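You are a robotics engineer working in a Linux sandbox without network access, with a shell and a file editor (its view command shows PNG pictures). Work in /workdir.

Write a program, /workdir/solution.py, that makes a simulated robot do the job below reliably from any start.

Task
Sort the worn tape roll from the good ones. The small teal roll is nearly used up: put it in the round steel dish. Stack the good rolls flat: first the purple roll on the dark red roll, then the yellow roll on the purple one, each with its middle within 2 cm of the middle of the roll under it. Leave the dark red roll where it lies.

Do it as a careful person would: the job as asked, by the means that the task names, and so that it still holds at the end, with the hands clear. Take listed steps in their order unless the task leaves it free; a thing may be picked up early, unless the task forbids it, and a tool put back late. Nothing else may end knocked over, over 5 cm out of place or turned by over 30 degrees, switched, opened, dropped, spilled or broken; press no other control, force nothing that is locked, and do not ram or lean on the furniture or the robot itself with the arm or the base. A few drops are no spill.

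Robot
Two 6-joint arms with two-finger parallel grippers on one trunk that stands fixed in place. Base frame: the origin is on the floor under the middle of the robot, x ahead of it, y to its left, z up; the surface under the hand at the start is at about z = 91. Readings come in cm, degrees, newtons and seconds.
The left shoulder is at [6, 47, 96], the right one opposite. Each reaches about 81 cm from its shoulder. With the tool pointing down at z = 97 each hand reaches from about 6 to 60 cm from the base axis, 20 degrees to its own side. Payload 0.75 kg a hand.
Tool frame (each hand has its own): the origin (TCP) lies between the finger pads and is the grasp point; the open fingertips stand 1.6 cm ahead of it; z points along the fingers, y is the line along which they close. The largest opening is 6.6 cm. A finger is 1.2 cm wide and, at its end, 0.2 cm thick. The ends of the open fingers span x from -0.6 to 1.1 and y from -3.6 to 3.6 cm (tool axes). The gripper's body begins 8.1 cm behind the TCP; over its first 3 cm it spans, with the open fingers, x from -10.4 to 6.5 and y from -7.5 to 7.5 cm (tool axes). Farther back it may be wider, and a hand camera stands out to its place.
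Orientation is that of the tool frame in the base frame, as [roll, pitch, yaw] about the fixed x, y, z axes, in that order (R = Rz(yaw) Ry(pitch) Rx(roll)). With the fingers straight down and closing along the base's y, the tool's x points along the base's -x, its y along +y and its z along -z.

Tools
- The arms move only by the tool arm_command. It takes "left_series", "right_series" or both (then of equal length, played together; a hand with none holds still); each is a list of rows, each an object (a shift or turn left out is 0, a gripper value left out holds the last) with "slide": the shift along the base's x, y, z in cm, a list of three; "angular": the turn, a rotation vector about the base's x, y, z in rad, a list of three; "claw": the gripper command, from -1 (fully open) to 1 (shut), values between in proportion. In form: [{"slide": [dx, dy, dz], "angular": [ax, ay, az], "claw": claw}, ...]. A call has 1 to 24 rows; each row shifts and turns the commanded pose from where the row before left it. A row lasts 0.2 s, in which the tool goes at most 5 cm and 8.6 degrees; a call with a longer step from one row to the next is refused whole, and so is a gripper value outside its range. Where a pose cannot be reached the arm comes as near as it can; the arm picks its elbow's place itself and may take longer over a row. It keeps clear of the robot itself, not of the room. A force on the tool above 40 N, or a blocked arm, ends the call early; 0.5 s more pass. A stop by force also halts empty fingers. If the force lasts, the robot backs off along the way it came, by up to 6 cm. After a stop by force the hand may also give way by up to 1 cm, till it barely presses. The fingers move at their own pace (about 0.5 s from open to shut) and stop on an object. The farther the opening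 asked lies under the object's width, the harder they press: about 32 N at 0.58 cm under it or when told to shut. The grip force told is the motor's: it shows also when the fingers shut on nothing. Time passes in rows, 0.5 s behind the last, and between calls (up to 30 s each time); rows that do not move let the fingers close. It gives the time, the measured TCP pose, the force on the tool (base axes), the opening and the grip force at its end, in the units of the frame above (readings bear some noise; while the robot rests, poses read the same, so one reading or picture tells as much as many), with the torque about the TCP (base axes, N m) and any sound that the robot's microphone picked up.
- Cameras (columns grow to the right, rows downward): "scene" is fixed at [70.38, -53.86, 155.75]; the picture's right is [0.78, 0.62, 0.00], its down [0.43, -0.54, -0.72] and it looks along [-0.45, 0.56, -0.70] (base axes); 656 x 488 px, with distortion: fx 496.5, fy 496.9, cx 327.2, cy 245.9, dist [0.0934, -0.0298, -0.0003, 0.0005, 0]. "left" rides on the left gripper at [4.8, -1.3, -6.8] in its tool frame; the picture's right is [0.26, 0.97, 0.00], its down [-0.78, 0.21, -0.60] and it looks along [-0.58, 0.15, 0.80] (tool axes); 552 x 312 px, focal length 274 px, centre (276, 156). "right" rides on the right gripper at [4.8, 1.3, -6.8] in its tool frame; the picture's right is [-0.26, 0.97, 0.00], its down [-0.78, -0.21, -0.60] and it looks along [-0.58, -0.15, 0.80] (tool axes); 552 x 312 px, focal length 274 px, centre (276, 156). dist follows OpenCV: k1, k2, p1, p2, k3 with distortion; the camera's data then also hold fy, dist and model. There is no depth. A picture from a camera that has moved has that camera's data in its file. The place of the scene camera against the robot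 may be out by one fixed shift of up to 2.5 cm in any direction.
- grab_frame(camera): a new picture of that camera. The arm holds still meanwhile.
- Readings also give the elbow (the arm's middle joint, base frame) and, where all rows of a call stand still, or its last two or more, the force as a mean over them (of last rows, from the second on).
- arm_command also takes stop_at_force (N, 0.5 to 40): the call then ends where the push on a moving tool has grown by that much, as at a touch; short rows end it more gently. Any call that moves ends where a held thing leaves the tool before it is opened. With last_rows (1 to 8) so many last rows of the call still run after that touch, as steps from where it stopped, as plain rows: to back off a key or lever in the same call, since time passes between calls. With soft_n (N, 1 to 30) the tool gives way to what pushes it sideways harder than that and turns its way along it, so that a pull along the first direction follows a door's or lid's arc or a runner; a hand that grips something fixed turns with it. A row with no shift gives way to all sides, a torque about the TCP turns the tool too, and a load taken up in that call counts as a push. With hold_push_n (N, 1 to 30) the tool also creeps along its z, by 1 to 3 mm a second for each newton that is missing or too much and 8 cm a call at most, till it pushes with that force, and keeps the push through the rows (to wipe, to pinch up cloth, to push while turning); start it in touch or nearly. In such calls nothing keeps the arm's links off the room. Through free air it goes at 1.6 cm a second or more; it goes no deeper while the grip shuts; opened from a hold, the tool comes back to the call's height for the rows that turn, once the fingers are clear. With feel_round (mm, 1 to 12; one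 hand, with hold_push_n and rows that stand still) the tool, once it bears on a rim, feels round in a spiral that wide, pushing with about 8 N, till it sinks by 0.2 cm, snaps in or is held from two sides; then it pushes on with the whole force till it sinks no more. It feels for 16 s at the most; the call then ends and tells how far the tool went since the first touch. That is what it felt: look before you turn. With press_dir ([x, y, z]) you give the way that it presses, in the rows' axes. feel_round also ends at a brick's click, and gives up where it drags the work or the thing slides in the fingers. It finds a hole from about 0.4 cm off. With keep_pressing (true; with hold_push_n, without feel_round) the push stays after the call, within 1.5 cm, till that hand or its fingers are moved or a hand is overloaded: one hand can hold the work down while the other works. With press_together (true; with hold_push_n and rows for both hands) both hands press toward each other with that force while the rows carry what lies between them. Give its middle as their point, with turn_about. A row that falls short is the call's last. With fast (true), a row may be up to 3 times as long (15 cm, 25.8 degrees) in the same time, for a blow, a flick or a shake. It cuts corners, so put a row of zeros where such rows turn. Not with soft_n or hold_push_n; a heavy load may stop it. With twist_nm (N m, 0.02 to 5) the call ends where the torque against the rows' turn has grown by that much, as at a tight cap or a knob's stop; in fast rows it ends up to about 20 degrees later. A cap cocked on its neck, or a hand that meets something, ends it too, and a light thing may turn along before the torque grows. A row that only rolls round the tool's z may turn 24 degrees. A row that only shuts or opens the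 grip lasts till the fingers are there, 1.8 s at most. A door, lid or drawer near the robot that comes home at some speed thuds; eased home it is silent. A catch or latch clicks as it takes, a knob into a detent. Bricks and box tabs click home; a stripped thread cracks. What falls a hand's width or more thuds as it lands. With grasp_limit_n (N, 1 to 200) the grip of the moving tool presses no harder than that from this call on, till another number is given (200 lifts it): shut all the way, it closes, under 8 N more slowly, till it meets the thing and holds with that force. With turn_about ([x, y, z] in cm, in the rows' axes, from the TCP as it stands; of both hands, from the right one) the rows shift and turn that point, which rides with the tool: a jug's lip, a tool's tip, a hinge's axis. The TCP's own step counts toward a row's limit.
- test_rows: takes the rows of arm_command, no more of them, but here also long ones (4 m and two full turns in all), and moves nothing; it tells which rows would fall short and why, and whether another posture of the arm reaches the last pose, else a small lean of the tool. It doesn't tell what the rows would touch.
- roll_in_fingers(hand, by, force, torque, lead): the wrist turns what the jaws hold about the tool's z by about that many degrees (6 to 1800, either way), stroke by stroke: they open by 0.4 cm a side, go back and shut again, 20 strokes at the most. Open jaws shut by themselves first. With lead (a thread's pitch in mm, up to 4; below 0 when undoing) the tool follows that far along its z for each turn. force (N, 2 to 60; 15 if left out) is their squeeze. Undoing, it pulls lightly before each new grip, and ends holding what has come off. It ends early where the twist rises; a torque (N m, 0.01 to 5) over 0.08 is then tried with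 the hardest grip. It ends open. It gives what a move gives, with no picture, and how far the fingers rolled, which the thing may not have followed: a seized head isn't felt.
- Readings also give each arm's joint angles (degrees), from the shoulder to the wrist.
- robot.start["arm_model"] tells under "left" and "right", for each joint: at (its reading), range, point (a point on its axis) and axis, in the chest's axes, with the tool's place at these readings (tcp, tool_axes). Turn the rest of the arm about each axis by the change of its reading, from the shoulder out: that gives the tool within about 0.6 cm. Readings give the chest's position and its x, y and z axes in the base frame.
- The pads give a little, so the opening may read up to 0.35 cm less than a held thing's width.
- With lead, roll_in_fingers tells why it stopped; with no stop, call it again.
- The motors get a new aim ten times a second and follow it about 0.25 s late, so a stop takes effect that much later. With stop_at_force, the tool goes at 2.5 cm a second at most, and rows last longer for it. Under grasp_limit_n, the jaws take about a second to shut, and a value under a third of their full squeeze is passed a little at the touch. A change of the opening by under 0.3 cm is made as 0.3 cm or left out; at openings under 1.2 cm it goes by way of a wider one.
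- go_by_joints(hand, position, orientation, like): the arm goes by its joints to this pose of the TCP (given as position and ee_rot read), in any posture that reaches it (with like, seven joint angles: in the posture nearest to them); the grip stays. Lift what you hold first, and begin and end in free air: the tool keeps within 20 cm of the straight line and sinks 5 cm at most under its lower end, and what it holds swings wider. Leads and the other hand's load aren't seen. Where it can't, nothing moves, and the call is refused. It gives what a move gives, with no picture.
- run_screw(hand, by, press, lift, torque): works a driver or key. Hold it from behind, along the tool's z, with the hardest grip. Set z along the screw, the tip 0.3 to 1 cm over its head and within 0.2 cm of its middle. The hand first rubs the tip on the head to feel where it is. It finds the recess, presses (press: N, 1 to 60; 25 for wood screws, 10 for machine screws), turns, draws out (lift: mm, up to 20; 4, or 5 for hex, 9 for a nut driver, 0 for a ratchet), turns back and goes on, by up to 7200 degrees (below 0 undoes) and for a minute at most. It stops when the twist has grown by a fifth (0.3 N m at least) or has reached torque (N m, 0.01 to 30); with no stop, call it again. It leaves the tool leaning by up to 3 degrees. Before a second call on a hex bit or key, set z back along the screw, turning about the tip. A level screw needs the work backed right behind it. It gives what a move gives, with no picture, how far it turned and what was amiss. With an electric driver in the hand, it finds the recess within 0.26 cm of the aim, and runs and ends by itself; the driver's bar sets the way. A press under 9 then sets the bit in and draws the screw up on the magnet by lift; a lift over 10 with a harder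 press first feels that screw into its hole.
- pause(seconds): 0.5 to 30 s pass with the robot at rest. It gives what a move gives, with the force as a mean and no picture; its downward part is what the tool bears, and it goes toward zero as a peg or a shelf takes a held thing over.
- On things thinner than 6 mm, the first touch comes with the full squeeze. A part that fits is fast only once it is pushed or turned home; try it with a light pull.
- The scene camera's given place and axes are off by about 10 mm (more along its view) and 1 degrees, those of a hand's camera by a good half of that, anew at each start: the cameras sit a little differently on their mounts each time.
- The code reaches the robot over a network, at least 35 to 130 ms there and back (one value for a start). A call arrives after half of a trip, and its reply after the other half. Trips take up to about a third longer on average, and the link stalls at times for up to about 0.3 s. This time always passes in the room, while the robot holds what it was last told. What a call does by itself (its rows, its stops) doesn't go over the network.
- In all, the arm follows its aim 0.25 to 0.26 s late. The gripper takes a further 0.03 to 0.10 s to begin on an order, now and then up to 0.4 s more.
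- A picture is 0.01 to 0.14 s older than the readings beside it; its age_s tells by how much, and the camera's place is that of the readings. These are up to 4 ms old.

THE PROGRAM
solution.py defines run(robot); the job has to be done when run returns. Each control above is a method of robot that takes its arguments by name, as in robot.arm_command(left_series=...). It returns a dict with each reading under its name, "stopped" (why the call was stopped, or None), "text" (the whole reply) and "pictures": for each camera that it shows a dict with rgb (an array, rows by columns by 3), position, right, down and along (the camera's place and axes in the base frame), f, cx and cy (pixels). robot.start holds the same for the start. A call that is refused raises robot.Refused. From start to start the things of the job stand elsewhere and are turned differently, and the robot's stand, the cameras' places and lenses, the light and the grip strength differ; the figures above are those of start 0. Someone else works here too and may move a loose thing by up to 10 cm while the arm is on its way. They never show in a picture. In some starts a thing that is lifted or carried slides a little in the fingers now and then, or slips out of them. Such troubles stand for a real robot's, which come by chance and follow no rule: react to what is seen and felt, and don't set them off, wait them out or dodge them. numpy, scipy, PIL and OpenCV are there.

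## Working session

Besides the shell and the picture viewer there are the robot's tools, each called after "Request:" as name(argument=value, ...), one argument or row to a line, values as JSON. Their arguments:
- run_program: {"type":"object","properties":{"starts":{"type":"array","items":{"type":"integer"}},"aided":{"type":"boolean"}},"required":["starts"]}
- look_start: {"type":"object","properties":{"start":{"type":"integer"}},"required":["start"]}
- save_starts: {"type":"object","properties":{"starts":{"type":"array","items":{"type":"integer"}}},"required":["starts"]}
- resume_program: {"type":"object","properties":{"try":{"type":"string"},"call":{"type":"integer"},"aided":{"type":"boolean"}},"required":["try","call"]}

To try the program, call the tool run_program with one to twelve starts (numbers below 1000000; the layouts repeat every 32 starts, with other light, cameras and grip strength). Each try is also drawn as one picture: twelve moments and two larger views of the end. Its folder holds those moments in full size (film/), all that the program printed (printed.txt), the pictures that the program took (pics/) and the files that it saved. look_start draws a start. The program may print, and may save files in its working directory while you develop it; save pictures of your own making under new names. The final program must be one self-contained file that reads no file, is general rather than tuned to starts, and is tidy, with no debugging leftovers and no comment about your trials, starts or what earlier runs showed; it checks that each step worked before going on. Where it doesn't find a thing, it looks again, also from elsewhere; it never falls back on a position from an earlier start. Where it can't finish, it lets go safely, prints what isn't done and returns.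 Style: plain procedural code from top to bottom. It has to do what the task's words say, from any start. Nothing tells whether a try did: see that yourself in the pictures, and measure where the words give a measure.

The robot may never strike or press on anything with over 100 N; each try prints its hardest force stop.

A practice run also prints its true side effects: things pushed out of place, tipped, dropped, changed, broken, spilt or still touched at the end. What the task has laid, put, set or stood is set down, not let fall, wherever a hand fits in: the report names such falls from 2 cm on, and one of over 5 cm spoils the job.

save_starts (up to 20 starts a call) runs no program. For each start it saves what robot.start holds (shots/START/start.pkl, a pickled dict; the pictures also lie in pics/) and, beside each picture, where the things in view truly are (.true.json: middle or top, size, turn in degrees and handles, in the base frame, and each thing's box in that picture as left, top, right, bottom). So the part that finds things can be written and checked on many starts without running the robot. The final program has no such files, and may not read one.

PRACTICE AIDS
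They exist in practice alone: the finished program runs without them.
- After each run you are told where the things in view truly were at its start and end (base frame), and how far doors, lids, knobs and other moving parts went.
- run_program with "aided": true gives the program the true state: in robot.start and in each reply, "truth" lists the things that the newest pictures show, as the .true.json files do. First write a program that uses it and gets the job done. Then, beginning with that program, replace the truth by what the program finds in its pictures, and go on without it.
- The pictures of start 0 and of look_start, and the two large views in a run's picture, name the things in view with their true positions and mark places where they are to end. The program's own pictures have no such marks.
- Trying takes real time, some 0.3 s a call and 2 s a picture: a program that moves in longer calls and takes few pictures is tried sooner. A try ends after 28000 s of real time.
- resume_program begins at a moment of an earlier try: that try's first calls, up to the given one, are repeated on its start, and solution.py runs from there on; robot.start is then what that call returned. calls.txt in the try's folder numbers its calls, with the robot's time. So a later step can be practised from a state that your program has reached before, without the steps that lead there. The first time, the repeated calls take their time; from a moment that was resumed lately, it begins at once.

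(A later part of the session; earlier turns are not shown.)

Request:
run_program(
  starts=[0],
  aided=true,
)

```text
start 0: the program ran to its end; ended at 430 s after 414 calls; force stops 0; side effects: tape amber tipped; picture: runs/004_start0/film.png
truly, at the start (base frame, cm): tape roll middle [29.2, -2.2, 92.2], turned -90.0 degrees; steel parts dish middle [39.7, 16.9, 93.1], turned -47.0 degrees; tape roll middle [38.3, -19.2, 92.2], turned -12.0 degrees; tape roll middle [44.9, -5.4, 92.2], turned 6.0 degrees; tape roll middle [43.1, -31.4, 92.2], turned -104.0 degrees; 19 mm wrench middle [36.7, -34.6, 91.4], turned -46.0 degrees; 13 mm wrench middle [32.7, -38.9, 91.4], turned -68.0 degrees; tool box lid middle [62.7, -38.6, 101.1], turned to -0.0 degrees (shut 0.0, open 105.0); sanding block middle [65.5, -37.0, 103.5], turned -66.0 degrees; tool box middle [62.8, -38.5, 95.6], turned -68.0 degrees; work lamp middle [39.3, -60.8, 96.4], turned -66.0 degrees; drill bit case lid middle [64.5, -3.5, 103.2], turned to -0.0 degrees (shut 0.0, open 105.0); second drawer middle [46.1, -3.9, 75.7], slid to 0.0 (shut 0.0, open 42.0); drill bit case middle [64.5, -3.5, 96.9], turned -88.0 degrees; basket middle [64.5, -3.5, 96.2], turned -88.0 degrees
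truly, at the end (base frame, cm): tape roll middle [37.5, 18.2, 93.6], turned -90.0 degrees; steel parts dish middle [38.2, 16.8, 93.1], turned -50.0 degrees; tape roll middle [44.8, -4.5, 94.6], turned 1.0 degrees; tape roll middle [44.9, -5.4, 92.2], turned 6.0 degrees; tape roll middle [44.4, -4.5, 97.0], turned -32.0 degrees; 13 mm wrench middle [32.7, -38.9, 91.4], turned -68.0 degrees; 19 mm wrench middle [36.7, -34.6, 91.4], turned -46.0 degrees; work lamp middle [39.3, -60.8, 96.4], turned -66.0 degrees; tool box lid middle [62.7, -38.6, 101.1], turned to -0.0 degrees (shut 0.0, open 105.0); sanding block middle [65.5, -37.0, 103.5], turned -66.0 degrees; tool box middle [62.8, -38.5, 95.6], turned -68.0 degrees
truly, parts that move: tool box lid turns from 0 (shut) to 105 (open) degrees: -0 at the start, -0 to -0 on the way, -0 at the end; drill bit case lid turns from 0 (shut) to 105 (open) degrees: -0 at the start, -0 to -0 on the way, -0 at the end; second drawer slides from 0 (shut) to 420 (open) mm: 0 at the start, 0 to 0 on the way, 0 at the end; first drawer slides from 0 (shut) to 420 (open) mm: 0 at the start, 0 to 0 on the way, 0 at the end
 e[-0.0, 0.2, -3.4, -0.9, 1.1, -0.5] teal 44/3 (37.8,17.5,93.9|-0.8,-2,2) d(0.3,-0.7,-0.9)
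392s #378 look scene e[1.4, 0.9, 1.8, 1.2, -0.0, -0.0] red 28/10 (46.0,-7.5,93.4|0.0,0,0) d(1.1,-2.1,0.0) purple 39/19 (44.6,-4.8,93.4|0.0,0,6) d(-0.2,-0.3,-2.4) yellow* 93/8 (46.1,-7.5,101.5;4,1) d(1.7,-3.2,1.4) T176 teal 78/52 (37.9,17.7,93.9|-0.5,-2,-0) d(0.4,-0.5,-0.9)
392s #378 aim [0.00 0.00 0.00 0.00 0.00] open [1.49, 6.6]
394s #380 lower 0.74 0.44 [16.4, 17.1, 3.0] None open [1.49, 6.6]
395s #381 lower 0.44 0.44 [13.0, 15.5, 5.9] None open [1.49, 6.6]
400s #385 look left e[-0.0, 0.1, -3.5, -0.7, 1.2, -0.4] yellow 122/19 (44.7,-5.4,95.8|0.3,0,-0) d(0.4,-0.6,-2.4) T180 teal 41/6 (37.8,17.6,93.9|-0.3,-1,1) d(0.3,-0.6,-0.9)
403s #387 look right e[0.1, -0.1, 2.8, 2.9, 0.4, -3.3] yellow 139/5 (44.5,-4.0,100.9;-0,1) d(0.2,0.8,2.7) T180 teal 80/47 (37.8,21.7,96.3|0.5,-2,-0) d(0.3,3.5,1.5)
404s #389 look right e[0.1, -0.1, 2.8, 2.9, 0.4, -3.3] yellow 121/11 (44.5,-5.1,100.5;-3,4) d(0.2,-0.3,2.3) T180
404s #389 plan yellow purple right 15 [44.88 -4.86 100.60 0.00 0.00] open [6.6, 6.6]
407s #392 look right e[0.1, -0.1, 2.8, 2.9, 0.4, -3.3] yellow 78/20 (44.7,-5.4,100.7;-0,2) d(0.4,-0.6,2.5) T180
411s #397 look right e[0.1, -0.1, 2.8, 2.9, 0.4, -3.3] yellow 64/18 (44.8,-5.3,100.8;-1,-2) d(0.5,-0.5,2.6) T180
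411s #397 grip off [0.14 0.06 -0.12] open [3.98, 6.6]
414s #400 look right e[0.1, -0.1, 2.8, 2.9, 0.4, -3.3] yellow* 59/18 (44.6,-5.2,103.1;-3,-1) d(0.5,-0.6,2.6) T180
417s #403 look right e[0.1, -0.1, 2.8, 2.9, 0.4, -3.3] yellow* 60/17 (45.0,-4.8,102.7;-0,-0) d(0.5,-0.5,2.5) T177
417s #404 look left e[-0.0, 0.1, -3.2, -0.4, 1.1, -0.3] teal 43/3 (37.8,17.7,93.9|-0.7,-2,1) d(0.3,-0.5,-0.9)
417s #405 look scene e[1.4, 0.8, 1.8, 1.2, -0.0, 0.0] red 28/8 (46.1,-7.6,93.4|0.0,0,0) d(1.2,-2.2,0.0) purple 42/11 (44.5,-4.8,93.4|0.0,3,0) d(-0.3,-0.3,-2.4) yellow* 88/10 (46.5,-8.1,102.2;-0,0) d(2.0,-3.8,2.0) T177 teal 79/48 (38.0,17.7,93.9|-0.0,-4,-0) d(0.5,-0.5,-0.9)
417s #405 aim [0.00 0.00 0.00 0.00 0.00] open [1.46, 6.6]
420s #407 lower 0.45 0.31 [16.0, 18.0, 5.0] None open [1.46, 6.6]
426s #411 look left e[-0.0, 0.1, -3.3, -0.2, 1.2, -0.3] yellow 115/24 (44.7,-5.0,95.8|0.3,1,-0) d(0.3,-0.5,-2.4) T180 teal 40/3 (37.8,17.7,93.9|-0.1,-1,1) d(0.3,-0.5,-0.9)
428s #413 look right e[0.1, -0.1, 2.8, 2.8, 0.3, -3.3] red 38/31 (45.2,-4.4,95.8|0.4,8,2) d(0.3,1.0,2.4) yellow 144/0 (44.5,-3.7,100.9;-0,0) d(0.1,0.8,2.7) T180 teal 80/55 (37.8,21.5,96.3|-0.1,-0,-1) d(0.3,3.3,1.5)
cpu 32.0
```

```bash
cd /workdir; head -42 runs/004_start0/printed.txt | cut -c1-260
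```

```text
0s #0 mount right [0.45 -0.30 0.00] 0.30 open [6.6, 6.6]
0s #0 look right e[-0.0, 0.0, 0.3, 1.5, -1.4, -0.0] purple 41/7 (38.5,-18.7,91.1;7,-5) d(0.2,0.5,-2.3) yellow 130/12 (43.1,-31.7,93.4|-0.4,-2,2) d(-0.0,-0.3,0.0)
0s #0 mount left [-0.15 0.45 0.63] 0.31 open [6.6, 6.6]
0s #0 look left e[-0.0, -0.0, -0.1, 1.9, -0.8, -0.0] teal 53/0 (28.6,-2.5,93.4|0.4,-2,2) d(-0.6,-0.3,0.0)
0s #0 look scene e[-0.3, 2.8, 1.3, 1.0, -0.2, 0.3] red 134/1 (44.5,-5.7,93.4|-1.0,-1,0) d(-0.4,-0.3,0.0) purple 109/5 (37.8,-19.3,93.0;0,-0) d(-0.5,-0.1,-0.4) yellow 107/31 (42.9,-31.8,93.4|-0.3,-0,0) d(-0.2,-0.4,0.0) teal 115/19 (28.8,-2.6,93.4|-0.0,-5,0) d(-
8s #3 look left e[-0.2, -0.0, -0.4, 3.2, -0.7, -0.1] teal 127/9 (29.1,-2.5,93.4|0.3,-3,1) d(-0.1,-0.3,0.0)
8s #3 plan teal dish left 15 [39.00 16.75 93.90 0.00 0.00] open [6.6, 6.6]
10s #5 look left e[0.0, 0.1, -0.3, 3.2, -0.7, -0.1] teal 103/3 (28.9,-2.6,93.4|-0.1,0,-0) d(-0.3,-0.4,0.0)
15s #12 look left e[0.0, 0.1, -0.3, 2.9, -0.4, -0.1] teal 87/7 (28.9,-2.7,93.4|-0.0,0,-0) d(-0.3,-0.5,0.0)
15s #12 grip off [0.01 0.02 0.06] open [6.6, 4.01]
20s #16 look left e[0.0, 0.1, -0.3, 2.9, -0.4, -0.1] teal* 75/13 (28.7,-2.8,99.3;-0,-0) d(-0.4,-0.5,-0.1)
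26s #20 look left e[0.0, 0.1, -0.3, 2.9, -0.4, -0.1] teal* 62/10 (39.1,16.8,99.7;1,-2) d(-0.1,-0.4,0.0) T1
26s #21 look right e[0.0, -0.0, 2.6, 1.5, 6.5, -0.0] red 47/2 (43.4,-4.6,95.8|-1.0,-1,-8) d(-1.5,0.8,2.4) teal* 78/3 (37.0,17.6,101.6;-4,7) d(-2.2,0.4,1.9) T1 dish 0.46/0 (36.5,18.2,95.2|0.0,0,0) d(-3.2,1.4,0.0)
26s #21 aim [-0.39 0.71 -1.91 0.00 0.00] open [6.6, 1.27]
31s #23 STOP stopped in row 3 (left hand): the force on the tool changed by as much as was asked; the commanded pose now lies on the row's line, as far along as the tool got
32s #24 lower 2.67 2.73 [4.4, -4.2, 8.2] None open [6.6, 1.27]
33s #25 lower 2.73 2.72 [3.8, -3.0, 13.5] None open [6.6, 1.27]
34s #26 lower 2.72 2.66 [5.3, -3.5, 20.0] None open [6.6, 1.27]
35s #27 lower 2.66 2.66 [4.5, -2.6, 24.9] None open [6.6, 1.27]
42s #32 look right e[0.0, -0.0, 2.8, 1.9, 2.1, -0.1] teal 73/56 (37.9,19.1,96.3|-0.7,-1,5) d(-1.1,1.6,1.5) dish 0.52/0 (38.8,19.2,95.2|0.0,0,0) d(-1.0,2.4,0.0)
42s #32 offset teal [-0.86 -0.15 2.40 0.00 0.00] open [6.6, 2.98]
45s #34 look left e[-0.1, 0.2, -1.0, 2.6, 1.0, -0.1] teal 107/7 (38.9,17.6,93.9|0.9,3,-2) d(-0.1,0.1,-0.9)
45s #34 plan teal dish left 15 [38.75 19.25 93.90 0.00 0.00] open [6.6, 6.58]
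49s #39 look left e[0.0, 0.3, -1.2, 2.0, 0.9, -0.1] teal 67/5 (38.8,17.3,93.9|0.2,2,0) d(-0.2,-0.2,-0.9)
53s #44 look left e[0.0, 0.3, -1.1, 1.7, 0.8, -0.0] teal 62/7 (38.8,17.2,93.9|-0.1,0,-0) d(-0.2,-0.3,-0.9)
53s #44 grip off [0.17 0.10 -0.03] open [6.6, 3.96]
57s #48 look left e[0.0, 0.3, -1.1, 1.7, 0.8, -0.0] teal* 65/10 (38.7,17.0,99.8;-2,-0) d(-0.2,-0.2,-0.9)
62s #52 look left e[0.0, 0.3, -1.1, 1.7, 0.8, -0.0] teal* 68/10 (38.6,19.3,99.6;0,0) d(-0.2,-0.4,-1.0) T1
62s #53 look right e[0.0, -0.0, 2.8, 1.9, 2.1, -0.1] dish 0.53/0 (38.5,19.0,95.2|0.0,0,0) d(-1.2,2.1,0.0)
62s #53 aim [-0.25 -0.25 0.00 0.00 0.00] open [6.6, 1.18]
67s #56 lower 0.62 0.20 [1.8, -2.0, 8.0] None open [6.6, 1.18]
68s #57 lower 0.20 -0.04 [3.3, -3.5, 13.6] None open [6.6, 1.18]
69s #58 lower -0.04 -0.06 [5.1, -3.9, 20.5] None open [6.6, 1.18]
75s #63 look right e[0.1, -0.1, 2.7, 2.2, 1.9, -0.1] teal 74/57 (37.6,20.6,96.3|0.2,-2,0) d(-1.2,1.6,1.5) dish 0.43/0 (38.8,19.0,95.2|0.0,0,0) d(-1.0,2.1,0.0)
75s #63 offset teal [-1.11 1.56 2.40 0.00 0.00] open [6.6, 2.98]
78s #65 look left e[-0.1, 0.3, -1.2, 1.6, 0.8, -0.0] teal 109/6 (38.8,18.9,93.9|0.2,0,1) d(-0.0,-0.1,-0.9)
78s #65 plan teal dish left 15 [38.75 19.00 93.90 0.00 0.00] open [6.6, 6.58]
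81s #68 look left e[0.0, 0.3, -1.2, 1.2, 0.5, -0.0] teal 71/17 (38.6,18.8,93.9|-0.0,1,1) d(-0.2,-0.2,-0.9)
85s #73 look left e[0.0, 0.3, -1.1, 1.4, 0.6, -0.0] teal 61/17 (38.6,18.8,93.9|-0.1,-1,-0) d(-0.2,-0.2,-0.9)
85s #73 grip off [0.11 0.24 -0.10] open [6.6, 3.96]
89s #77 look left e[0.0, 0.3, -1.1, 1.4, 0.6, -0.0] teal* 71/10 (38.5,18.5,99.8;-1,-1) d(-0.3,-0.3,-0.9)
92s #80 look left e[0.0, 0.3, -1.1, 1.4, 0.6, -0.0] teal* 73/11 (38.7,18.9,100.1;-1,-0) d(-0.2,-0.3,-0.9)
```

View /workdir/runs/004_start0/film.png

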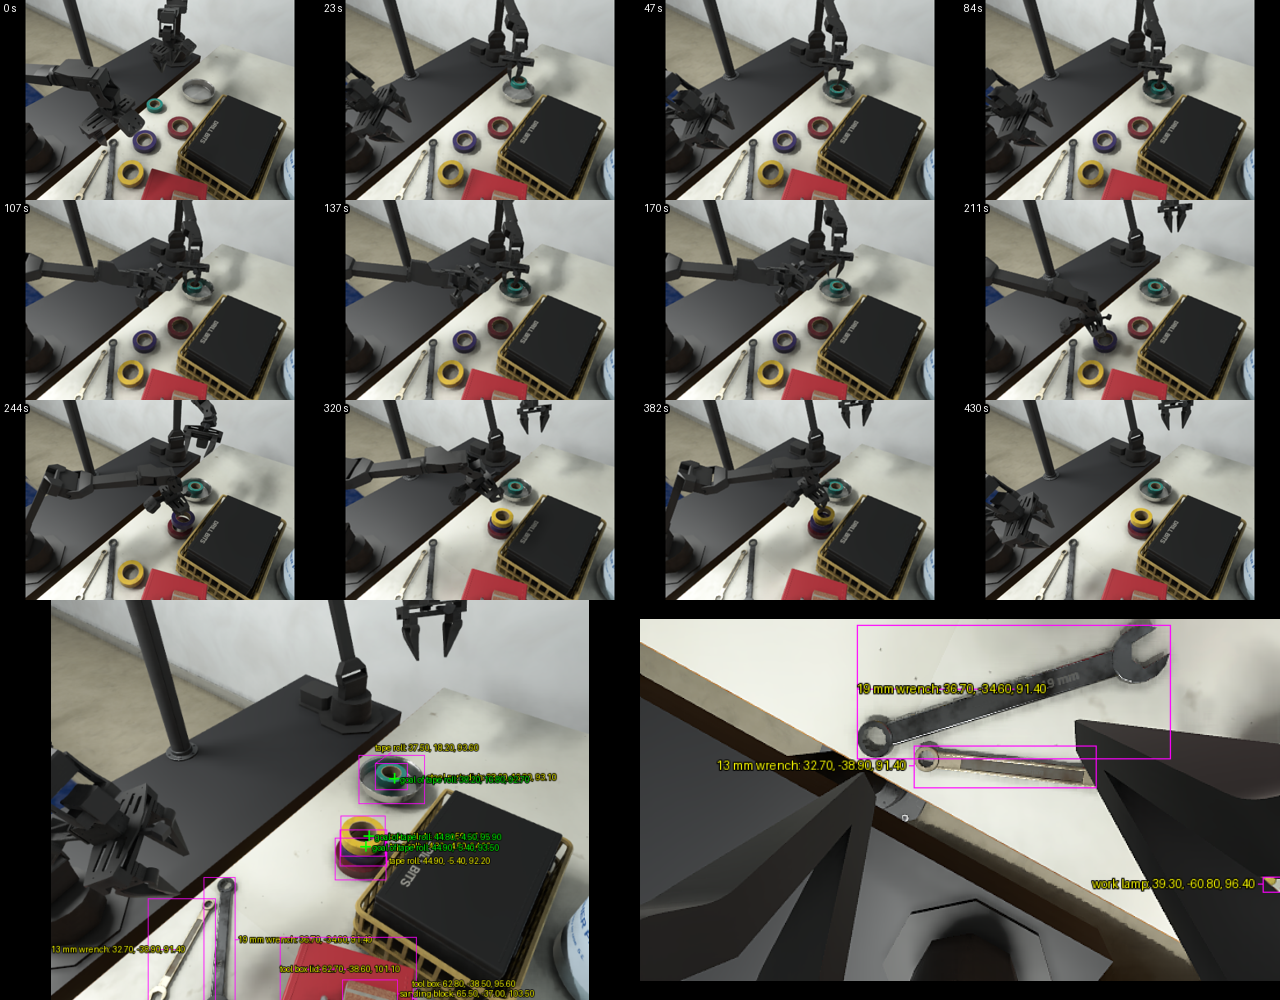

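```bash
cd /workdir && ls -la . dev runs && cat dev/core.py
```

```text
.:
total 68
drwxr-xr-x  7 agent agent  4096 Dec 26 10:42 .
drwxr-xr-x 22 root  root   4096 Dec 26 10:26 ..
drwxr-xr-x  2 agent agent  4096 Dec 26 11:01 dev
drwxr-xr-x  2 agent agent  4096 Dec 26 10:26 pics
drwxr-xr-x  4 agent agent  4096 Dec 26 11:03 runs
drwxr-xr-x 34 agent agent  4096 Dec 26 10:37 shots
-rw-r--r--  1 agent agent 38636 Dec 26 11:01 solution.py
drwxr-xr-x  3 agent agent  4096 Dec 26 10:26 start0

dev:
total 17120
drwxr-xr-x 2 agent agent    4096 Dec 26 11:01 .
drwxr-xr-x 7 agent agent    4096 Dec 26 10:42 ..
-rwxr-xr-x 1 agent agent      79 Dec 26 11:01 build.sh
-rw-r--r-- 1 agent agent    2002 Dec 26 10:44 col.py
-rw-r--r-- 1 agent agent     516 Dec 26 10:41 common.py
-rw-r--r-- 1 agent agent   35971 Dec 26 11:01 core.py
-rw-r--r-- 1 agent agent 2450992 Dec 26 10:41 crops.png
-rw-r--r-- 1 agent agent     508 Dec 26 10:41 crops.py
-rw-r--r-- 1 agent agent    1530 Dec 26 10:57 dish0.py
-rw-r--r-- 1 agent agent    1136 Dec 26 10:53 fing.py
-rw-r--r-- 1 agent agent    2945 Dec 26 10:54 fing2.py
-rw-r--r-- 1 agent agent 1240401 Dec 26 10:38 grip.png
-rw-r--r-- 1 agent agent  688929 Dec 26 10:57 m.png
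-rw-r--r-- 1 agent agent     609 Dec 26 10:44 montage.py
-rw-r--r-- 1 agent agent    3225 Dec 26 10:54 mountX.pkl
-rw-r--r-- 1 agent agent    3398 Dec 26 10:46 pose0.py
-rw-r--r-- 1 agent agent     799 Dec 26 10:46 pose1.py
-rw-r--r-- 1 agent agent    1492 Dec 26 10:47 pose2.py
-rw-r--r-- 1 agent agent    1156 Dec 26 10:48 pose3.py
-rw-r--r-- 1 agent agent     530 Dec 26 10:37 sheet.py
-rw-r--r-- 1 agent agent     421 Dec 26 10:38 sheet2.py
-rw-r--r-- 1 agent agent     665 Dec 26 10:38 sheet3.py
-rw-r--r-- 1 agent agent 2887874 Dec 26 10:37 sheet_a.png
-rw-r--r-- 1 agent agent 3203417 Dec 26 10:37 sheet_b.png
-rw-r--r-- 1 agent agent 3863255 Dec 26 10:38 sheet_c.png
-rw-r--r-- 1 agent agent 3047088 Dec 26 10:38 sheet_d.png
-rw-r--r-- 1 agent agent     879 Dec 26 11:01 t_start.py
-rw-r--r-- 1 agent agent     736 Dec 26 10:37 tab.py
-rw-r--r-- 1 agent agent     510 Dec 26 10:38 tab2.py
-rw-r--r-- 1 agent agent    3134 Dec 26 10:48 vis0.py
-rw-r--r-- 1 agent agent    2665 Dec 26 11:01 wrap.py

runs:
total 16
drwxr-xr-x 4 agent agent 4096 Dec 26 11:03 .
drwxr-xr-x 7 agent agent 4096 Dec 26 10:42 ..
drwxr-xr-x 4 agent agent 4096 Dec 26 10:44 003_start0
drwxr-xr-x 4 agent agent 4096 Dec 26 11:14 004_start0
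"""Put the teal tape roll in the steel dish; stack purple on dark red, then yellow on purple.

Each roll is pinched by its wall, one finger in its hole. The hand works with its camera on the
far side and leans back towards its shoulder, which keeps its body off the things behind the
rolls. While one hand sets a roll down, the other one watches from the side.

Lengths are in cm, angles in degrees. A roll's pose is [x, y, z of its top, tilt about x, about y].
"""
import cv2
import numpy as np
from scipy.spatial.transform import Rotation

TABLE = 91.0
HEIGHT = 2.4
# Radii of the tape and of its card core, and the tape's colour. Later rolls may hide earlier ones.
ROLLS = {
    "red": {"outer": 4.89, "core": 3.23, "hue": 352, "spread": 22, "pale": 0.20},
    "purple": {"outer": 4.42, "core": 2.93, "hue": 252, "spread": 28, "pale": 0.15},
    "yellow": {"outer": 4.13, "core": 2.59, "hue": 48, "spread": 11, "pale": 0.40},
    "teal": {"outer": 3.51, "core": 2.35, "hue": 175, "spread": 28, "pale": 0.14},
}
DISH_RADIUS, DISH_HEIGHT, DISH_FLOOR = 7.5, 4.2, 0.5
DISH_CIRCLES = ((7.5, 4.3), (7.15, 3.6), (6.15, 0.8))
STEPS = (("teal", "dish"), ("purple", "red"), ("yellow", "purple"))

SIDE = {"right": 1, "left": -1}
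OTHER = {"right": "left", "left": "right"}
FULL_OPENING = 6.6
FINGERTIP = np.array([0.4, 0.0, 1.6])
GRIP_DEPTH = 1.6
WRIST, ARM_REACH = 20.0, 59.6
SKEW = 20.0
LEANS = (15, 20, 25, 30, 35, 38)

UP = np.array([0.0, 0.0, 1.0])
ANGLES = np.linspace(0, 2 * np.pi, 72, endpoint=False)
CIRCLE = np.column_stack([np.cos(ANGLES), np.sin(ANGLES), np.zeros(72)])
CELL = 0.25
GRID_X, GRID_Y = np.meshgrid(np.arange(12, 76, CELL), np.arange(-54, 54, CELL), indexing="ij")


class GiveUp(Exception):
    """The job cannot be carried on."""


def trace(*args):
    pass


# ---------------------------------------------------------------- geometry

def turn(degrees):
    return cv2.Rodrigues(np.radians(np.asarray(degrees, float)))[0]


def turn_vector(matrix):
    return np.degrees(Rotation.from_matrix(matrix).as_rotvec())


def tilt_matrix(pose):
    return turn([pose[3], pose[4], 0])


def roll_pose(top, up):
    axis = np.cross(UP, up)
    size = np.linalg.norm(axis)
    return np.r_[top, axis[:2] * np.degrees(np.arctan2(size, up[2])) / max(size, 1e-9)]


def apart(a, b):
    return float(np.hypot(a[0] - b[0], a[1] - b[1]))


def solve(residuals, x, scale, steps=4):
    """Gauss-Newton with Cauchy weights, so that stray residuals count for little."""
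    for _ in range(steps):
        r = residuals(x)
        slopes = np.column_stack([(residuals(x + d) - r) * 1e3 for d in 1e-3 * np.eye(len(x))])
        weighted = slopes.T / (1 + (r / scale) ** 2)
        x = x - np.linalg.solve(weighted @ slopes + 1e-6 * np.eye(len(x)), weighted @ r)
    return x


# ---------------------------------------------------------------- pictures

def camera_of(picture):
    u, _, v = np.linalg.svd(np.array([picture["right"], picture["down"], picture["along"]], float))
    return {"at": np.array(picture["position"], float), "axes": u @ v,
            "focus": np.array([picture["f"], picture.get("fy", picture["f"])]),
            "middle": np.array([picture["cx"], picture["cy"]]) - 0.5,
            "dist": np.array(picture.get("dist", np.zeros(5)), float)}


def corrected(camera, pivot, error):
    """The camera shifted by error[:3] and turned about the pivot by error[3:]."""
    spin = turn(error[3:])
    return dict(camera, at=pivot + error[:3] + spin @ (camera["at"] - pivot), axes=camera["axes"] @ spin.T)


def project(camera, points):
    q = (points - camera["at"]) @ camera["axes"].T
    depth = np.maximum(q[..., 2], 0.01)
    x, y = q[..., 0] / depth, q[..., 1] / depth
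    if camera["dist"].any():
        k1, k2, p1, p2, k3 = camera["dist"]
        r2 = np.minimum(x * x + y * y, 1.5)
        gain = 1 + r2 * (k1 + r2 * (k2 + r2 * k3))
        x, y = (x * gain + 2 * p1 * x * y + p2 * (r2 + 2 * x * x),
                y * gain + 2 * p2 * x * y + p1 * (r2 + 2 * y * y))
    return np.stack([x, y], -1) * camera["focus"] + camera["middle"]


def sample(image, pixels, outside=0):
    return cv2.remap(image, np.clip(pixels, -99, 9999).astype(np.float32), None, cv2.INTER_LINEAR,
                     borderMode=cv2.BORDER_CONSTANT, borderValue=outside)


def edge_normals(camera, points, along, outward):
    """Pixels of outline points, and the unit normals there that point out of the thing."""
    pixels = project(camera, points)
    tangent = project(camera, points + 0.05 * along) - pixels
    normals = np.column_stack([tangent[:, 1], -tangent[:, 0]])
    normals /= np.linalg.norm(normals, axis=1, keepdims=True) + 1e-9
    sense = ((project(camera, points + 0.05 * outward) - pixels) * normals).sum(1)
    return pixels, normals * np.where(sense < 0, -1, 1)[:, None]


def colour_maps(rgb):
    """Balance the white on the bench; rate each pixel as each roll's tape, or as hiding that roll."""
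    image = cv2.GaussianBlur(rgb.astype(np.float32) / 255, (0, 0), 0.7)
    some = image[::4, ::4].reshape(-1, 3)
    high, low = some.max(1), some.min(1)
    pale = some[(high > 0.35) & (high < 0.97) & (high - low < 0.3 * high)]
    white = 0.7
    if len(pale) > 100:
        image = image / np.median(pale / pale.mean(1, keepdims=True), 0)
        white = np.percentile(pale.max(1), 60)
    hue, saturation, value = cv2.split(cv2.cvtColor(image, cv2.COLOR_RGB2HSV))
    strong = np.clip((saturation * value - 0.02) / 0.03, 0, 1)
    cover = ((value < 0.45 * white) & (saturation < 0.16)).astype(np.float32)
    maps = {"image": image, "light": value / white, "saturation": saturation, "tape": {}, "hidden": {}}
    for name in reversed(ROLLS):
        roll = ROLLS[name]
        off = np.abs((hue - roll["hue"] + 180) % 360 - 180) / roll["spread"]
        tape = np.clip((1.3 - off) / 0.6, 0, 1) * np.clip((saturation / roll["pale"] - 0.6) / 0.8, 0, 1) * strong
        maps["tape"][name], maps["hidden"][name] = tape, cover * (1 - tape)
        cover = np.maximum(cover, tape)
    return maps


def mount_shift(mount, maps):
    """How far a hand's camera sits from its stated place, from the outline of the open fingers."""
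    back, across = np.linspace(0.15, 2.5, 12)[:, None], np.linspace(0.2, 0.8, 6)[:, None]
    points, along, outward = [], [], []
    for side in (-1, 1):
        for start, way, out, steps in (([-0.1, 3.28, 1.6], [-0.338, 0.087, -1], [-1, 0, 0], back),
                                       ([-0.1, 3.28, 1.6], [0.99, 0, 0], [0, 0, 1], across),
                                       ([0.89, 3.44, 1.6], [0.207, 0.417, -1], [1, 0, 0], back)):
            mirror = np.array([1, side, 1])
            points.append((start + steps * way) * mirror)
            along.append(np.tile(way * mirror, (len(steps), 1)))
            outward.append(np.tile(out, (len(steps), 1)))
    points = np.vstack(points)
    normals = edge_normals(mount, points, np.vstack(along), np.vstack(outward))[1]
    brightness = np.minimum(maps["light"] + np.minimum(maps["saturation"], 0.4) * 0.5, 0.6).astype(np.float32)
    shift = np.zeros(3)
    for step, count, width in ((0.15, 12, 4), (0.04, 5, 2)):
        offsets = np.arange(-count, count + 1) * step
        shifts = shift + np.stack(np.meshgrid(offsets, offsets, offsets), -1).reshape(-1, 3)
        pixels = project(mount, points - shifts[:, None])
        contrast = (sample(brightness, pixels + width * normals) - sample(brightness, pixels - width * normals)).mean(1)
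        shift = shifts[contrast.argmax()]
    return shift, contrast.max()


# ---------------------------------------------------------------- finding rolls and the dish

def roll_outline(camera, name, pose, near=None):
    """The roll's silhouette and the edge of its core; near tells where its wall faces the camera."""
    tilt = tilt_matrix(pose)
    out = CIRCLE @ tilt.T
    rim = pose[:3] + ROLLS[name]["outer"] * out
    if near is None:
        near = ((camera["at"] - rim) * out).sum(1) > 0
    return np.vstack([rim - HEIGHT * np.outer(near, tilt[:, 2]), pose[:3] + ROLLS[name]["core"] * out]), near


def roll_edges(camera, maps, name, pose, reach):
    """Look for the end of the tape's colour within reach pixels of each point of the outline."""
    points, near = roll_outline(camera, name, pose)
    out = CIRCLE @ tilt_matrix(pose).T
    along = np.tile(np.roll(out, -18, axis=0), (2, 1))
    pixels, normals = edge_normals(camera, points, along, np.vstack([out, -out]))
    offsets = np.arange(-reach - 3, reach + 3.01, 0.5)
    lines = pixels[:, None] + offsets[:, None] * normals[:, None]
    hidden = sample(maps["hidden"][name], lines, 1) > 0.5
    sums = np.cumsum(sample(maps["tape"][name], lines), 1)
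    i = np.arange(6, len(offsets) - 6)
    drop = (sums[:, i - 1] - sums[:, i - 6] - sums[:, i + 5] + sums[:, i]) / 5
    best = np.argmax(drop - 0.15 * np.abs(offsets[i]) / reach, 1)
    rows, at = np.arange(len(pixels)), i[best]
    found = (drop[rows, best] > 0.45) & ~hidden[rows, at + 6]
    colours = sample(maps["image"], lines)[rows[:, None], at[:, None] + np.arange(-5, 6)]
    change = (np.diff(colours, axis=1) ** 2).sum(2) ** 2 + 1e-14
    offset = offsets[at] + change @ (np.arange(10) - 4.5) * 0.5 / change.sum(1)
    middle = len(offsets) // 2
    in_view = ~hidden[:, middle - 6] & ~hidden[:, middle + 6]
    return {"near": near, "found": found, "normals": normals[found], "in_view": in_view,
            "pixels": (pixels + offset[:, None] * normals)[found]}


def edge_errors(camera, name, pose, edges):
    points = roll_outline(camera, name, pose, edges["near"])[0][edges["found"]]
    return ((project(camera, points) - edges["pixels"]) * edges["normals"]).sum(1)


def fit_roll(camera, maps, name, guess, slack):
    """Fit the roll's pose from a guess. Gives the pose, its edges and how many confirm it, or None."""
    pose = np.array(guess, float)
    pixels_per_cm = camera["focus"][0] / max(np.linalg.norm(pose[:3] - camera["at"]), 6)
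    for span in (1.0, 0.7, 0.4, 0.2, 0.1):
        reach = max(2.0, round(span * pixels_per_cm))
        edges = roll_edges(camera, maps, name, pose, reach)
        if edges["found"].sum() < 20:
            return None
        pose = solve(lambda x: np.r_[edge_errors(camera, name, x, edges), (x - guess) / slack],
                     pose, max(1.0, reach / 5), 3)
    good = np.zeros(144, bool)
    good[edges["found"]] = np.abs(edge_errors(camera, name, pose, edges)) < 1 + 0.02 * pixels_per_cm
    missing = (edges["in_view"] & ~good).sum()
    if good.sum() < 28 or missing > good.sum() or np.hypot(pose[3], pose[4]) > 60:
        return None
    return {"pose": pose, "edges": edges, "votes": int(good.sum()), "missing": int(missing)}


def plane_pixels(camera, z):
    return project(camera, np.stack([GRID_X, GRID_Y, np.full_like(GRID_X, z)], -1))


def band(inner, outer):
    """A ring on the search grid with the sum 1, and the direction of each of its cells."""
    span = np.arange(-int(outer / CELL) - 1, int(outer / CELL) + 2) * CELL
    x, y = np.meshgrid(span, span, indexing="ij")
    r = np.hypot(x, y)
    ring = np.clip(np.minimum(r - inner, outer - r) / CELL + 0.5, 0, 1)
    return (ring / ring.sum()).astype(np.float32), np.arctan2(y, x).astype(np.float32)


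def band_mean(values, kernel):
    return cv2.filter2D(values, -1, kernel, borderType=cv2.BORDER_CONSTANT)


def roll_guesses(maps, name, planes):
    """The two places, on any of the planes, that look most like a ring of this roll's colour."""
    outer, core = ROLLS[name]["outer"], ROLLS[name]["core"]
    scores = []
    for pixels in planes.values():
        tape, seen = sample(maps["tape"][name], pixels), 1 - sample(maps["hidden"][name], pixels, 1)
        score = 0
        for weight, inner_radius, outer_radius, least in ((1, core, outer, 0.5), (-1.5, -1, core - 0.3, 0.2),
                                                          (-0.6, outer + 0.3, outer + 1.5, 0.2)):
            kernel = band(inner_radius, outer_radius)[0]
            score = score + weight * band_mean(tape, kernel) / np.maximum(band_mean(seen, kernel), least)
        scores.append(score)
    scores, guesses = np.array(scores), []
    for _ in range(2):
        level, i, j = np.unravel_index(scores.argmax(), scores.shape)
        if scores[level, i, j] > 0.15:
            guesses.append(np.array([GRID_X[i, j], GRID_Y[i, j], list(planes)[level], 0, 0]))
        scores[:, np.hypot(GRID_X - GRID_X[i, j], GRID_Y - GRID_Y[i, j]) < outer] = 0
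    return guesses


def find_dish(camera, maps):
    """Find the place where edges run along the dish's rim and floor. Gives it and its rating."""
    score = 0
< truncated lines 329-499 >
...position, axes) in goals.items():
            now, now_axes = hand_pose(world, hand)
            missing[hand] = position - now, turn_vector(axes @ now_axes.T)
        far = max(np.linalg.norm(shift) for shift, _ in missing.values())
        wide = max(np.linalg.norm(spin) for _, spin in missing.values())
        if attempt and far < tolerance and wide < 1 + 2 * tolerance:
            return True
        count = int(np.ceil(max(far / pace, wide / 8, 1)))
        for first in range(0, count, 24):
            series = {}
            for hand, (shift, spin) in missing.items():
                row = {"slide": (shift / count).tolist(), "angular": np.radians(spin / count).tolist()}
                if opening and hand in opening:
                    row["claw"] = 1 - 2 * opening[hand] / FULL_OPENING
                series[hand + "_series"] = [row] * min(24, count - first)
            if note(world, world["robot"].arm_command(**series, **stops))["stopped"]:
                return False
    return all(np.linalg.norm(goals[hand][0] - hand_pose(world, hand)[0]) < tolerance + 0.5 for hand in goals)


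def set_opening(world, hand, opening):
    rows = [{"claw": 1 - 2 * opening / FULL_OPENING}] * 2
    note(world, world["robot"].arm_command(**{hand + "_series": rows}))


def rise(world, hand, height):
    """Lift the hand straight up to that height, or as far as the arm reaches."""
    position, axes = hand_pose(world, hand)
    while height > position[2] and not within_reach(world, hand, np.r_[position[:2], height], axes):
        height -= 0.5
    if height > position[2] + 0.3:
        move(world, {hand: (np.r_[position[:2], height], axes)}, pace=1.5, tolerance=0.8)


def go_and_look(world, hand, place, slant, distance, dish=False):
    """Look at a place with an empty hand; the other hand makes room."""
    goals = {hand: view_pose(world, hand, place, slant, distance), OTHER[hand]: park_pose(world, OTHER[hand])}
    move(world, goals, tolerance=2.5, opening={hand: FULL_OPENING})
    return look(world, hand, dish=dish)


def nearer_hand(world, place):
    return min(SIDE, key=lambda hand: apart(place, world["shoulder"][hand]))


def search(world, name):
    """Find a thing that is not where it was: with the scene camera, then with both hands' cameras."""
    move(world, {hand: park_pose(world, hand) for hand in SIDE}, tolerance=2.5)
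    last = world["things"].pop(name, None)
    if name in look(world, "scene", dish=name == "dish"):
        return
    places = [] if last is None else [(hand, last[:3]) for hand in SIDE]
    for x in (34, 48):
        for y in (-5, -28, 5, 28):
            place = np.array([x, y, TABLE + HEIGHT])
            places.append((nearer_hand(world, place), place))
    for hand, place in places:
        if name in go_and_look(world, hand, place, 24, 32, dish=name == "dish"):
            return
    raise GiveUp(f"the {name} one is nowhere to be seen")


# ---------------------------------------------------------------- taking and setting down

def radius_of(name):
    return DISH_RADIUS if name == "dish" else ROLLS[name]["outer"]


def goal_pose(base, pose):
    """The pose of a roll that lies on the base, given the base's pose."""
    return np.r_[pose[:2], (TABLE + DISH_FLOOR if base == "dish" else pose[2]) + HEIGHT, 0, 0]


def least_lean(world, hand, name, poses):
    """The least lean with which the hand reaches the roll at all these poses and above them, or None."""
    for lean in LEANS:
        grips = [grip_pose(world, hand, name, pose, lean) for pose in poses]
        if all(within_reach(world, hand, position + 3 * UP, axes) for position, axes in grips):
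            return lean
    return None


def best_hand(world, name, poses):
    """The hand that reaches all these poses with the least lean, and that lean; or None."""
    options = [(least_lean(world, hand, name, poses), hand) for hand in SIDE]
    options = [(lean, hand != nearer_hand(world, poses[0]), hand) for lean, hand in options if lean]
    return (min(options)[2], min(options)[0]) if options else None


def free_spot(world, name, goal):
    """A clear place on the bench, among the things, from which the roll can go on to the goal."""
    best, best_score = None, -np.inf
    for x in np.arange(20, 62, 1.5):
        for y in np.arange(-36, 36, 1.5):
            spot = np.array([x, y, TABLE + HEIGHT, 0, 0])
            if cv2.pointPolygonTest(world["bench"], (float(x), float(y)), False) < 0:
                continue
            room = min(apart(spot, pose) - radius_of(other) - radius_of(name)
                       for other, pose in world["things"].items() if other != name)
            if room < 1:
                continue
            there, onward = best_hand(world, name, [world["things"][name], spot]), best_hand(world, name, [spot, goal])
            if there and onward:
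                score = min(room, 4) - 0.1 * (there[1] + onward[1]) - 0.03 * apart(spot, goal)
                if score > best_score:
                    best, best_score = spot, score
    if best is None:
        raise GiveUp(f"there is no way to bring the {name} roll within reach of its place")
    return best


def holding(world):
    return world["opening"][world["holder"]] > 0.6


def update_hold(world):
    """Check the fingers' load and measure how it sits in them. Tells whether the roll is still held."""
    hand, name = world["holder"], world["held"]
    if not holding(world):
        return False
    pose = look(world, hand).get(name)
    if pose is not None:
        position, axes = hand_pose(world, hand)
        world["in_hand"] = axes.T @ (pose[:3] - position), axes.T @ tilt_matrix(pose)[:, 2]
    return True


def let_go(world):
    """Open just far enough to free the wall, and draw the fingers out upwards."""
    hand, name = world["holder"], world["held"]
    world["things"][name], world["doubt"][name] = held_pose(world), 2.0
    world["held"] = None
    set_opening(world, hand, 3.0)
    rise(world, hand, max(hand_pose(world, hand)[0][2] + 5, TABLE + 9))


def pick(world, hand, name, lean):
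    """Close in on the roll under the hand's camera and pinch its wall. Tells whether it is held."""
    if not within_reach(world, hand, *grip_pose(world, hand, name, world["things"][name], lean)):
        return False
    for _ in range(5):
        pose = world["things"][name]
        position, axes = grip_pose(world, hand, name, pose, lean)
        above = position + (GRIP_DEPTH + 2.2) * tilt_matrix(pose)[:, 2]
        if not within_reach(world, hand, above - UP, axes):
            return False
        move(world, {hand: (above, axes)}, pace=2.5, tolerance=0.4, opening={hand: 4.0})
        if name not in look(world, hand):
            return False
        position, axes = grip_pose(world, hand, name, world["things"][name], lean)
        if apart(world["things"][name], pose) < 1.0 and abs(world["things"][name][2] - pose[2]) < 1.0:
            break
    else:
        return False
    pose = world["things"][name]
    move(world, {hand: (position + GRIP_DEPTH * tilt_matrix(pose)[:, 2] * 1.3, axes)}, pace=1.0, tolerance=0.3)
    move(world, {hand: (position, axes)}, pace=0.7, tolerance=0.25, stop_at_force=20)
    pose = look(world, hand).get(name, pose)
    off = grip_pose(world, hand, name, pose, lean)[0] - hand_pose(world, hand)[0]
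    trace("grip off", world, off)
    if np.hypot(off[0], off[1]) > 0.9 or off[2] < -0.6:
        rise(world, hand, pose[2] + 4)
        return False
    set_opening(world, hand, 0)
    position, axes = hand_pose(world, hand)
    world["held"], world["holder"] = name, hand
    world["in_hand"] = axes.T @ (pose[:3] - position), axes.T @ tilt_matrix(pose)[:, 2]
    del world["things"][name]
    if not holding(world):
        let_go(world)
        return False
    return True


def carrying_pose(world, goal):
    """The hand's pose that puts the held roll level at the goal, as far as the hand may lean."""
    hand = world["holder"]
    top, up = world["in_hand"]
    axes = hand_axes(world, hand, goal, world["lean"])
    tilt = roll_pose(top, axes @ up)[3:]
    axes = turn(np.r_[-tilt * min(1, 12 / max(np.hypot(*tilt), 1e-6)), 0]) @ axes
    sag = ROLLS[world["held"]]["outer"] * np.hypot(*(axes @ up)[:2])
    return goal[:3] + sag * UP - axes @ top, axes


def clear_height(world, start, goal):
    """The height of the held roll's top at which it passes over everything between start and goal."""
    way = start[:2] + np.linspace(0, 1, 12)[:, None] * (goal[:2] - start[:2])
    tops = [pose[2] for name, pose in world["things"].items()
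            if np.linalg.norm(way - pose[:2], axis=1).min() < radius_of(name) + 8]
    return max(tops + [start[2] - HEIGHT, goal[2] - HEIGHT, TABLE + 1]) + HEIGHT + 1.8


def carry(world, goal, watched):
    """Lift the roll and bring it over the goal; the other hand comes to watch. Tells if it is still held."""
    hand, start = world["holder"], held_pose(world)
    height = clear_height(world, start, goal)
    rise(world, hand, hand_pose(world, hand)[0][2] + height - start[2] + 0.4)
    if not update_hold(world):
        return False
    if apart(start, goal) > 10:
        middle = (start + goal) / 2
        middle[0] -= np.clip(middle[0] - world["bench"][:, 0, 0].mean(), -2, 2)
        move(world, {hand: carrying_pose(world, np.r_[middle[:2], height])}, pace=2.5, tolerance=2.0)
        if not holding(world):
            return False
    move(world, {hand: carrying_pose(world, np.r_[goal[:2], height])}, pace=2.5, tolerance=0.6)
    if watched and holding(world):
        move(world, {OTHER[hand]: view_pose(world, OTHER[hand], goal, 42, 33)}, tolerance=2.5,
             opening={OTHER[hand]: FULL_OPENING})
    return update_hold(world)


def lower(world, goal):
    """Lower the held roll till it touches. Tells whether it found support at the goal's height."""
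    hand = world["holder"]
    position, axes = carrying_pose(world, goal)
    move(world, {hand: (position + 0.7 * UP, axes)}, pace=0.7, tolerance=0.3, stop_at_force=20)
    for _ in range(4):
        if not holding(world):
            return False
        before = hand_pose(world, hand)[0][2]
        reply = note(world, world["robot"].arm_command(
            **{hand + "_series": [{"slide": [0, 0, -0.25]}] * 2}))
        after = hand_pose(world, hand)[0][2]
        trace("lower", world, before - position[2], after - position[2], reply[hand + "_wrist_force"], reply["stopped"])
        if before - after < 0.15 and after < position[2] + 0.8:
            return True
    return False


def set_down(world, base, goal):
    """Carry the held roll to the base, or to a spot on the bench if there is none, and set it down."""
    hand, name = world["holder"], world["held"]
    if not carry(world, goal, base is not None):
        return False
    for _ in range(4 if base else 0):
        seen = look(world, OTHER[hand], dish=base == "dish")
        if base not in seen:
            seen = look(world, "scene", dish=base == "dish")
            seen.pop(name, None)
        if base not in seen:
            break
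        aim = goal_pose(base, world["things"][base])
        if name in seen:
            aim[:3] += held_pose(world)[:3] - seen[name][:3]
        trace("aim", world, aim - goal)
        moved, goal = apart(aim, goal) > 2.5, aim
        if not moved:
            break
        if not carry(world, goal, True):
            return False
    lower(world, goal)
    if not holding(world):
        return False
    let_go(world)
    return True


def offset_from_place(world, name, base):
    """Look at the roll and its base together. Gives their offset, or None if it doesn't lie flat on it."""
    place = goal_pose(base, world["things"][base])
    for hand in (OTHER[world["holder"]], world["holder"]):
        seen = go_and_look(world, hand, place, 42, 33, dish=base == "dish")
        if name in seen and base in seen:
            place = goal_pose(base, seen[base])
            trace("offset", world, name, seen[name] - place)
            if abs(seen[name][2] - place[2]) < 0.8 and np.hypot(*seen[name][3:]) < 9:
                return apart(seen[name], place)
            return None
    return None


def move_roll(world, name, base):
    """One attempt to bring the roll onto its base, or to a place from which the other hand can."""
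    things = world["things"]
    for thing in (name, base):
        if thing not in things:
            search(world, thing)
    goal = goal_pose(base, things[base])
    hand = (best_hand(world, name, [things[name], goal]) or [nearer_hand(world, things[name])])[0]
    if name not in go_and_look(world, hand, things[name], 12, 21):
        search(world, name)
        return False
    goal = goal_pose(base, things[base])
    if not best_hand(world, name, [things[name], goal]):
        base, goal = None, free_spot(world, name, goal)
    lean = least_lean(world, hand, name, [things[name], goal])
    if lean is None:
        return False
    world["lean"] = lean
    trace("plan", world, name, base, hand, lean, goal)
    if not pick(world, hand, name, lean):
        return False
    if not set_down(world, base, goal):
        print(f"The {name} roll slipped out of the fingers.")
        let_go(world)
        return False
    return base is not None


def start_world(robot):
    """Calibrate the hands' cameras on their fingers, and map the things."""
    start = robot.start
    world = {"robot": robot, "things": {}, "doubt": {}, "held": None, "holder": "right", "settled": set(),
             "read": {}, "opening": {}, "mount": {}, "shoulder": {},
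             "error": {source: np.zeros(6) for source in ("scene", "left", "right")}}
    note(world, start)
    for hand in SIDE:
        world["shoulder"][hand] = np.add(start["chest position"], start["arm_model"][hand]["point"][1])
        (position, axes), picture = world["read"][hand], start["pictures"][hand]
        mount = camera_of(picture)
        mount["at"], mount["axes"] = (mount["at"] - position) @ axes, mount["axes"] @ axes
        mount["shift"], contrast = mount_shift(mount, colour_maps(picture["rgb"]))
        trace("mount", world, hand, mount["shift"], contrast)
        world["mount"][hand] = mount
        look(world, hand, picture)
    look(world, "scene", start["pictures"]["scene"], dish=True)
    return world


def run(robot):
    world = start_world(robot)
    move(world, {hand: park_pose(world, hand) for hand in SIDE}, tolerance=2.5)
    for name in ("dish", *ROLLS):
        if name not in world["things"]:
            search(world, name)
    world["bench"] = cv2.convexHull(np.float32([pose[:2] for pose in world["things"].values()]))
    for name, base in STEPS:
        for _ in range(6):
            if move_roll(world, name, base):
                offset = offset_from_place(world, name, base)
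                if offset is not None and offset < (3.0 if base == "dish" else 1.1):
                    break
    move(world, {hand: park_pose(world, hand) for hand in SIDE}, tolerance=2.5)
```

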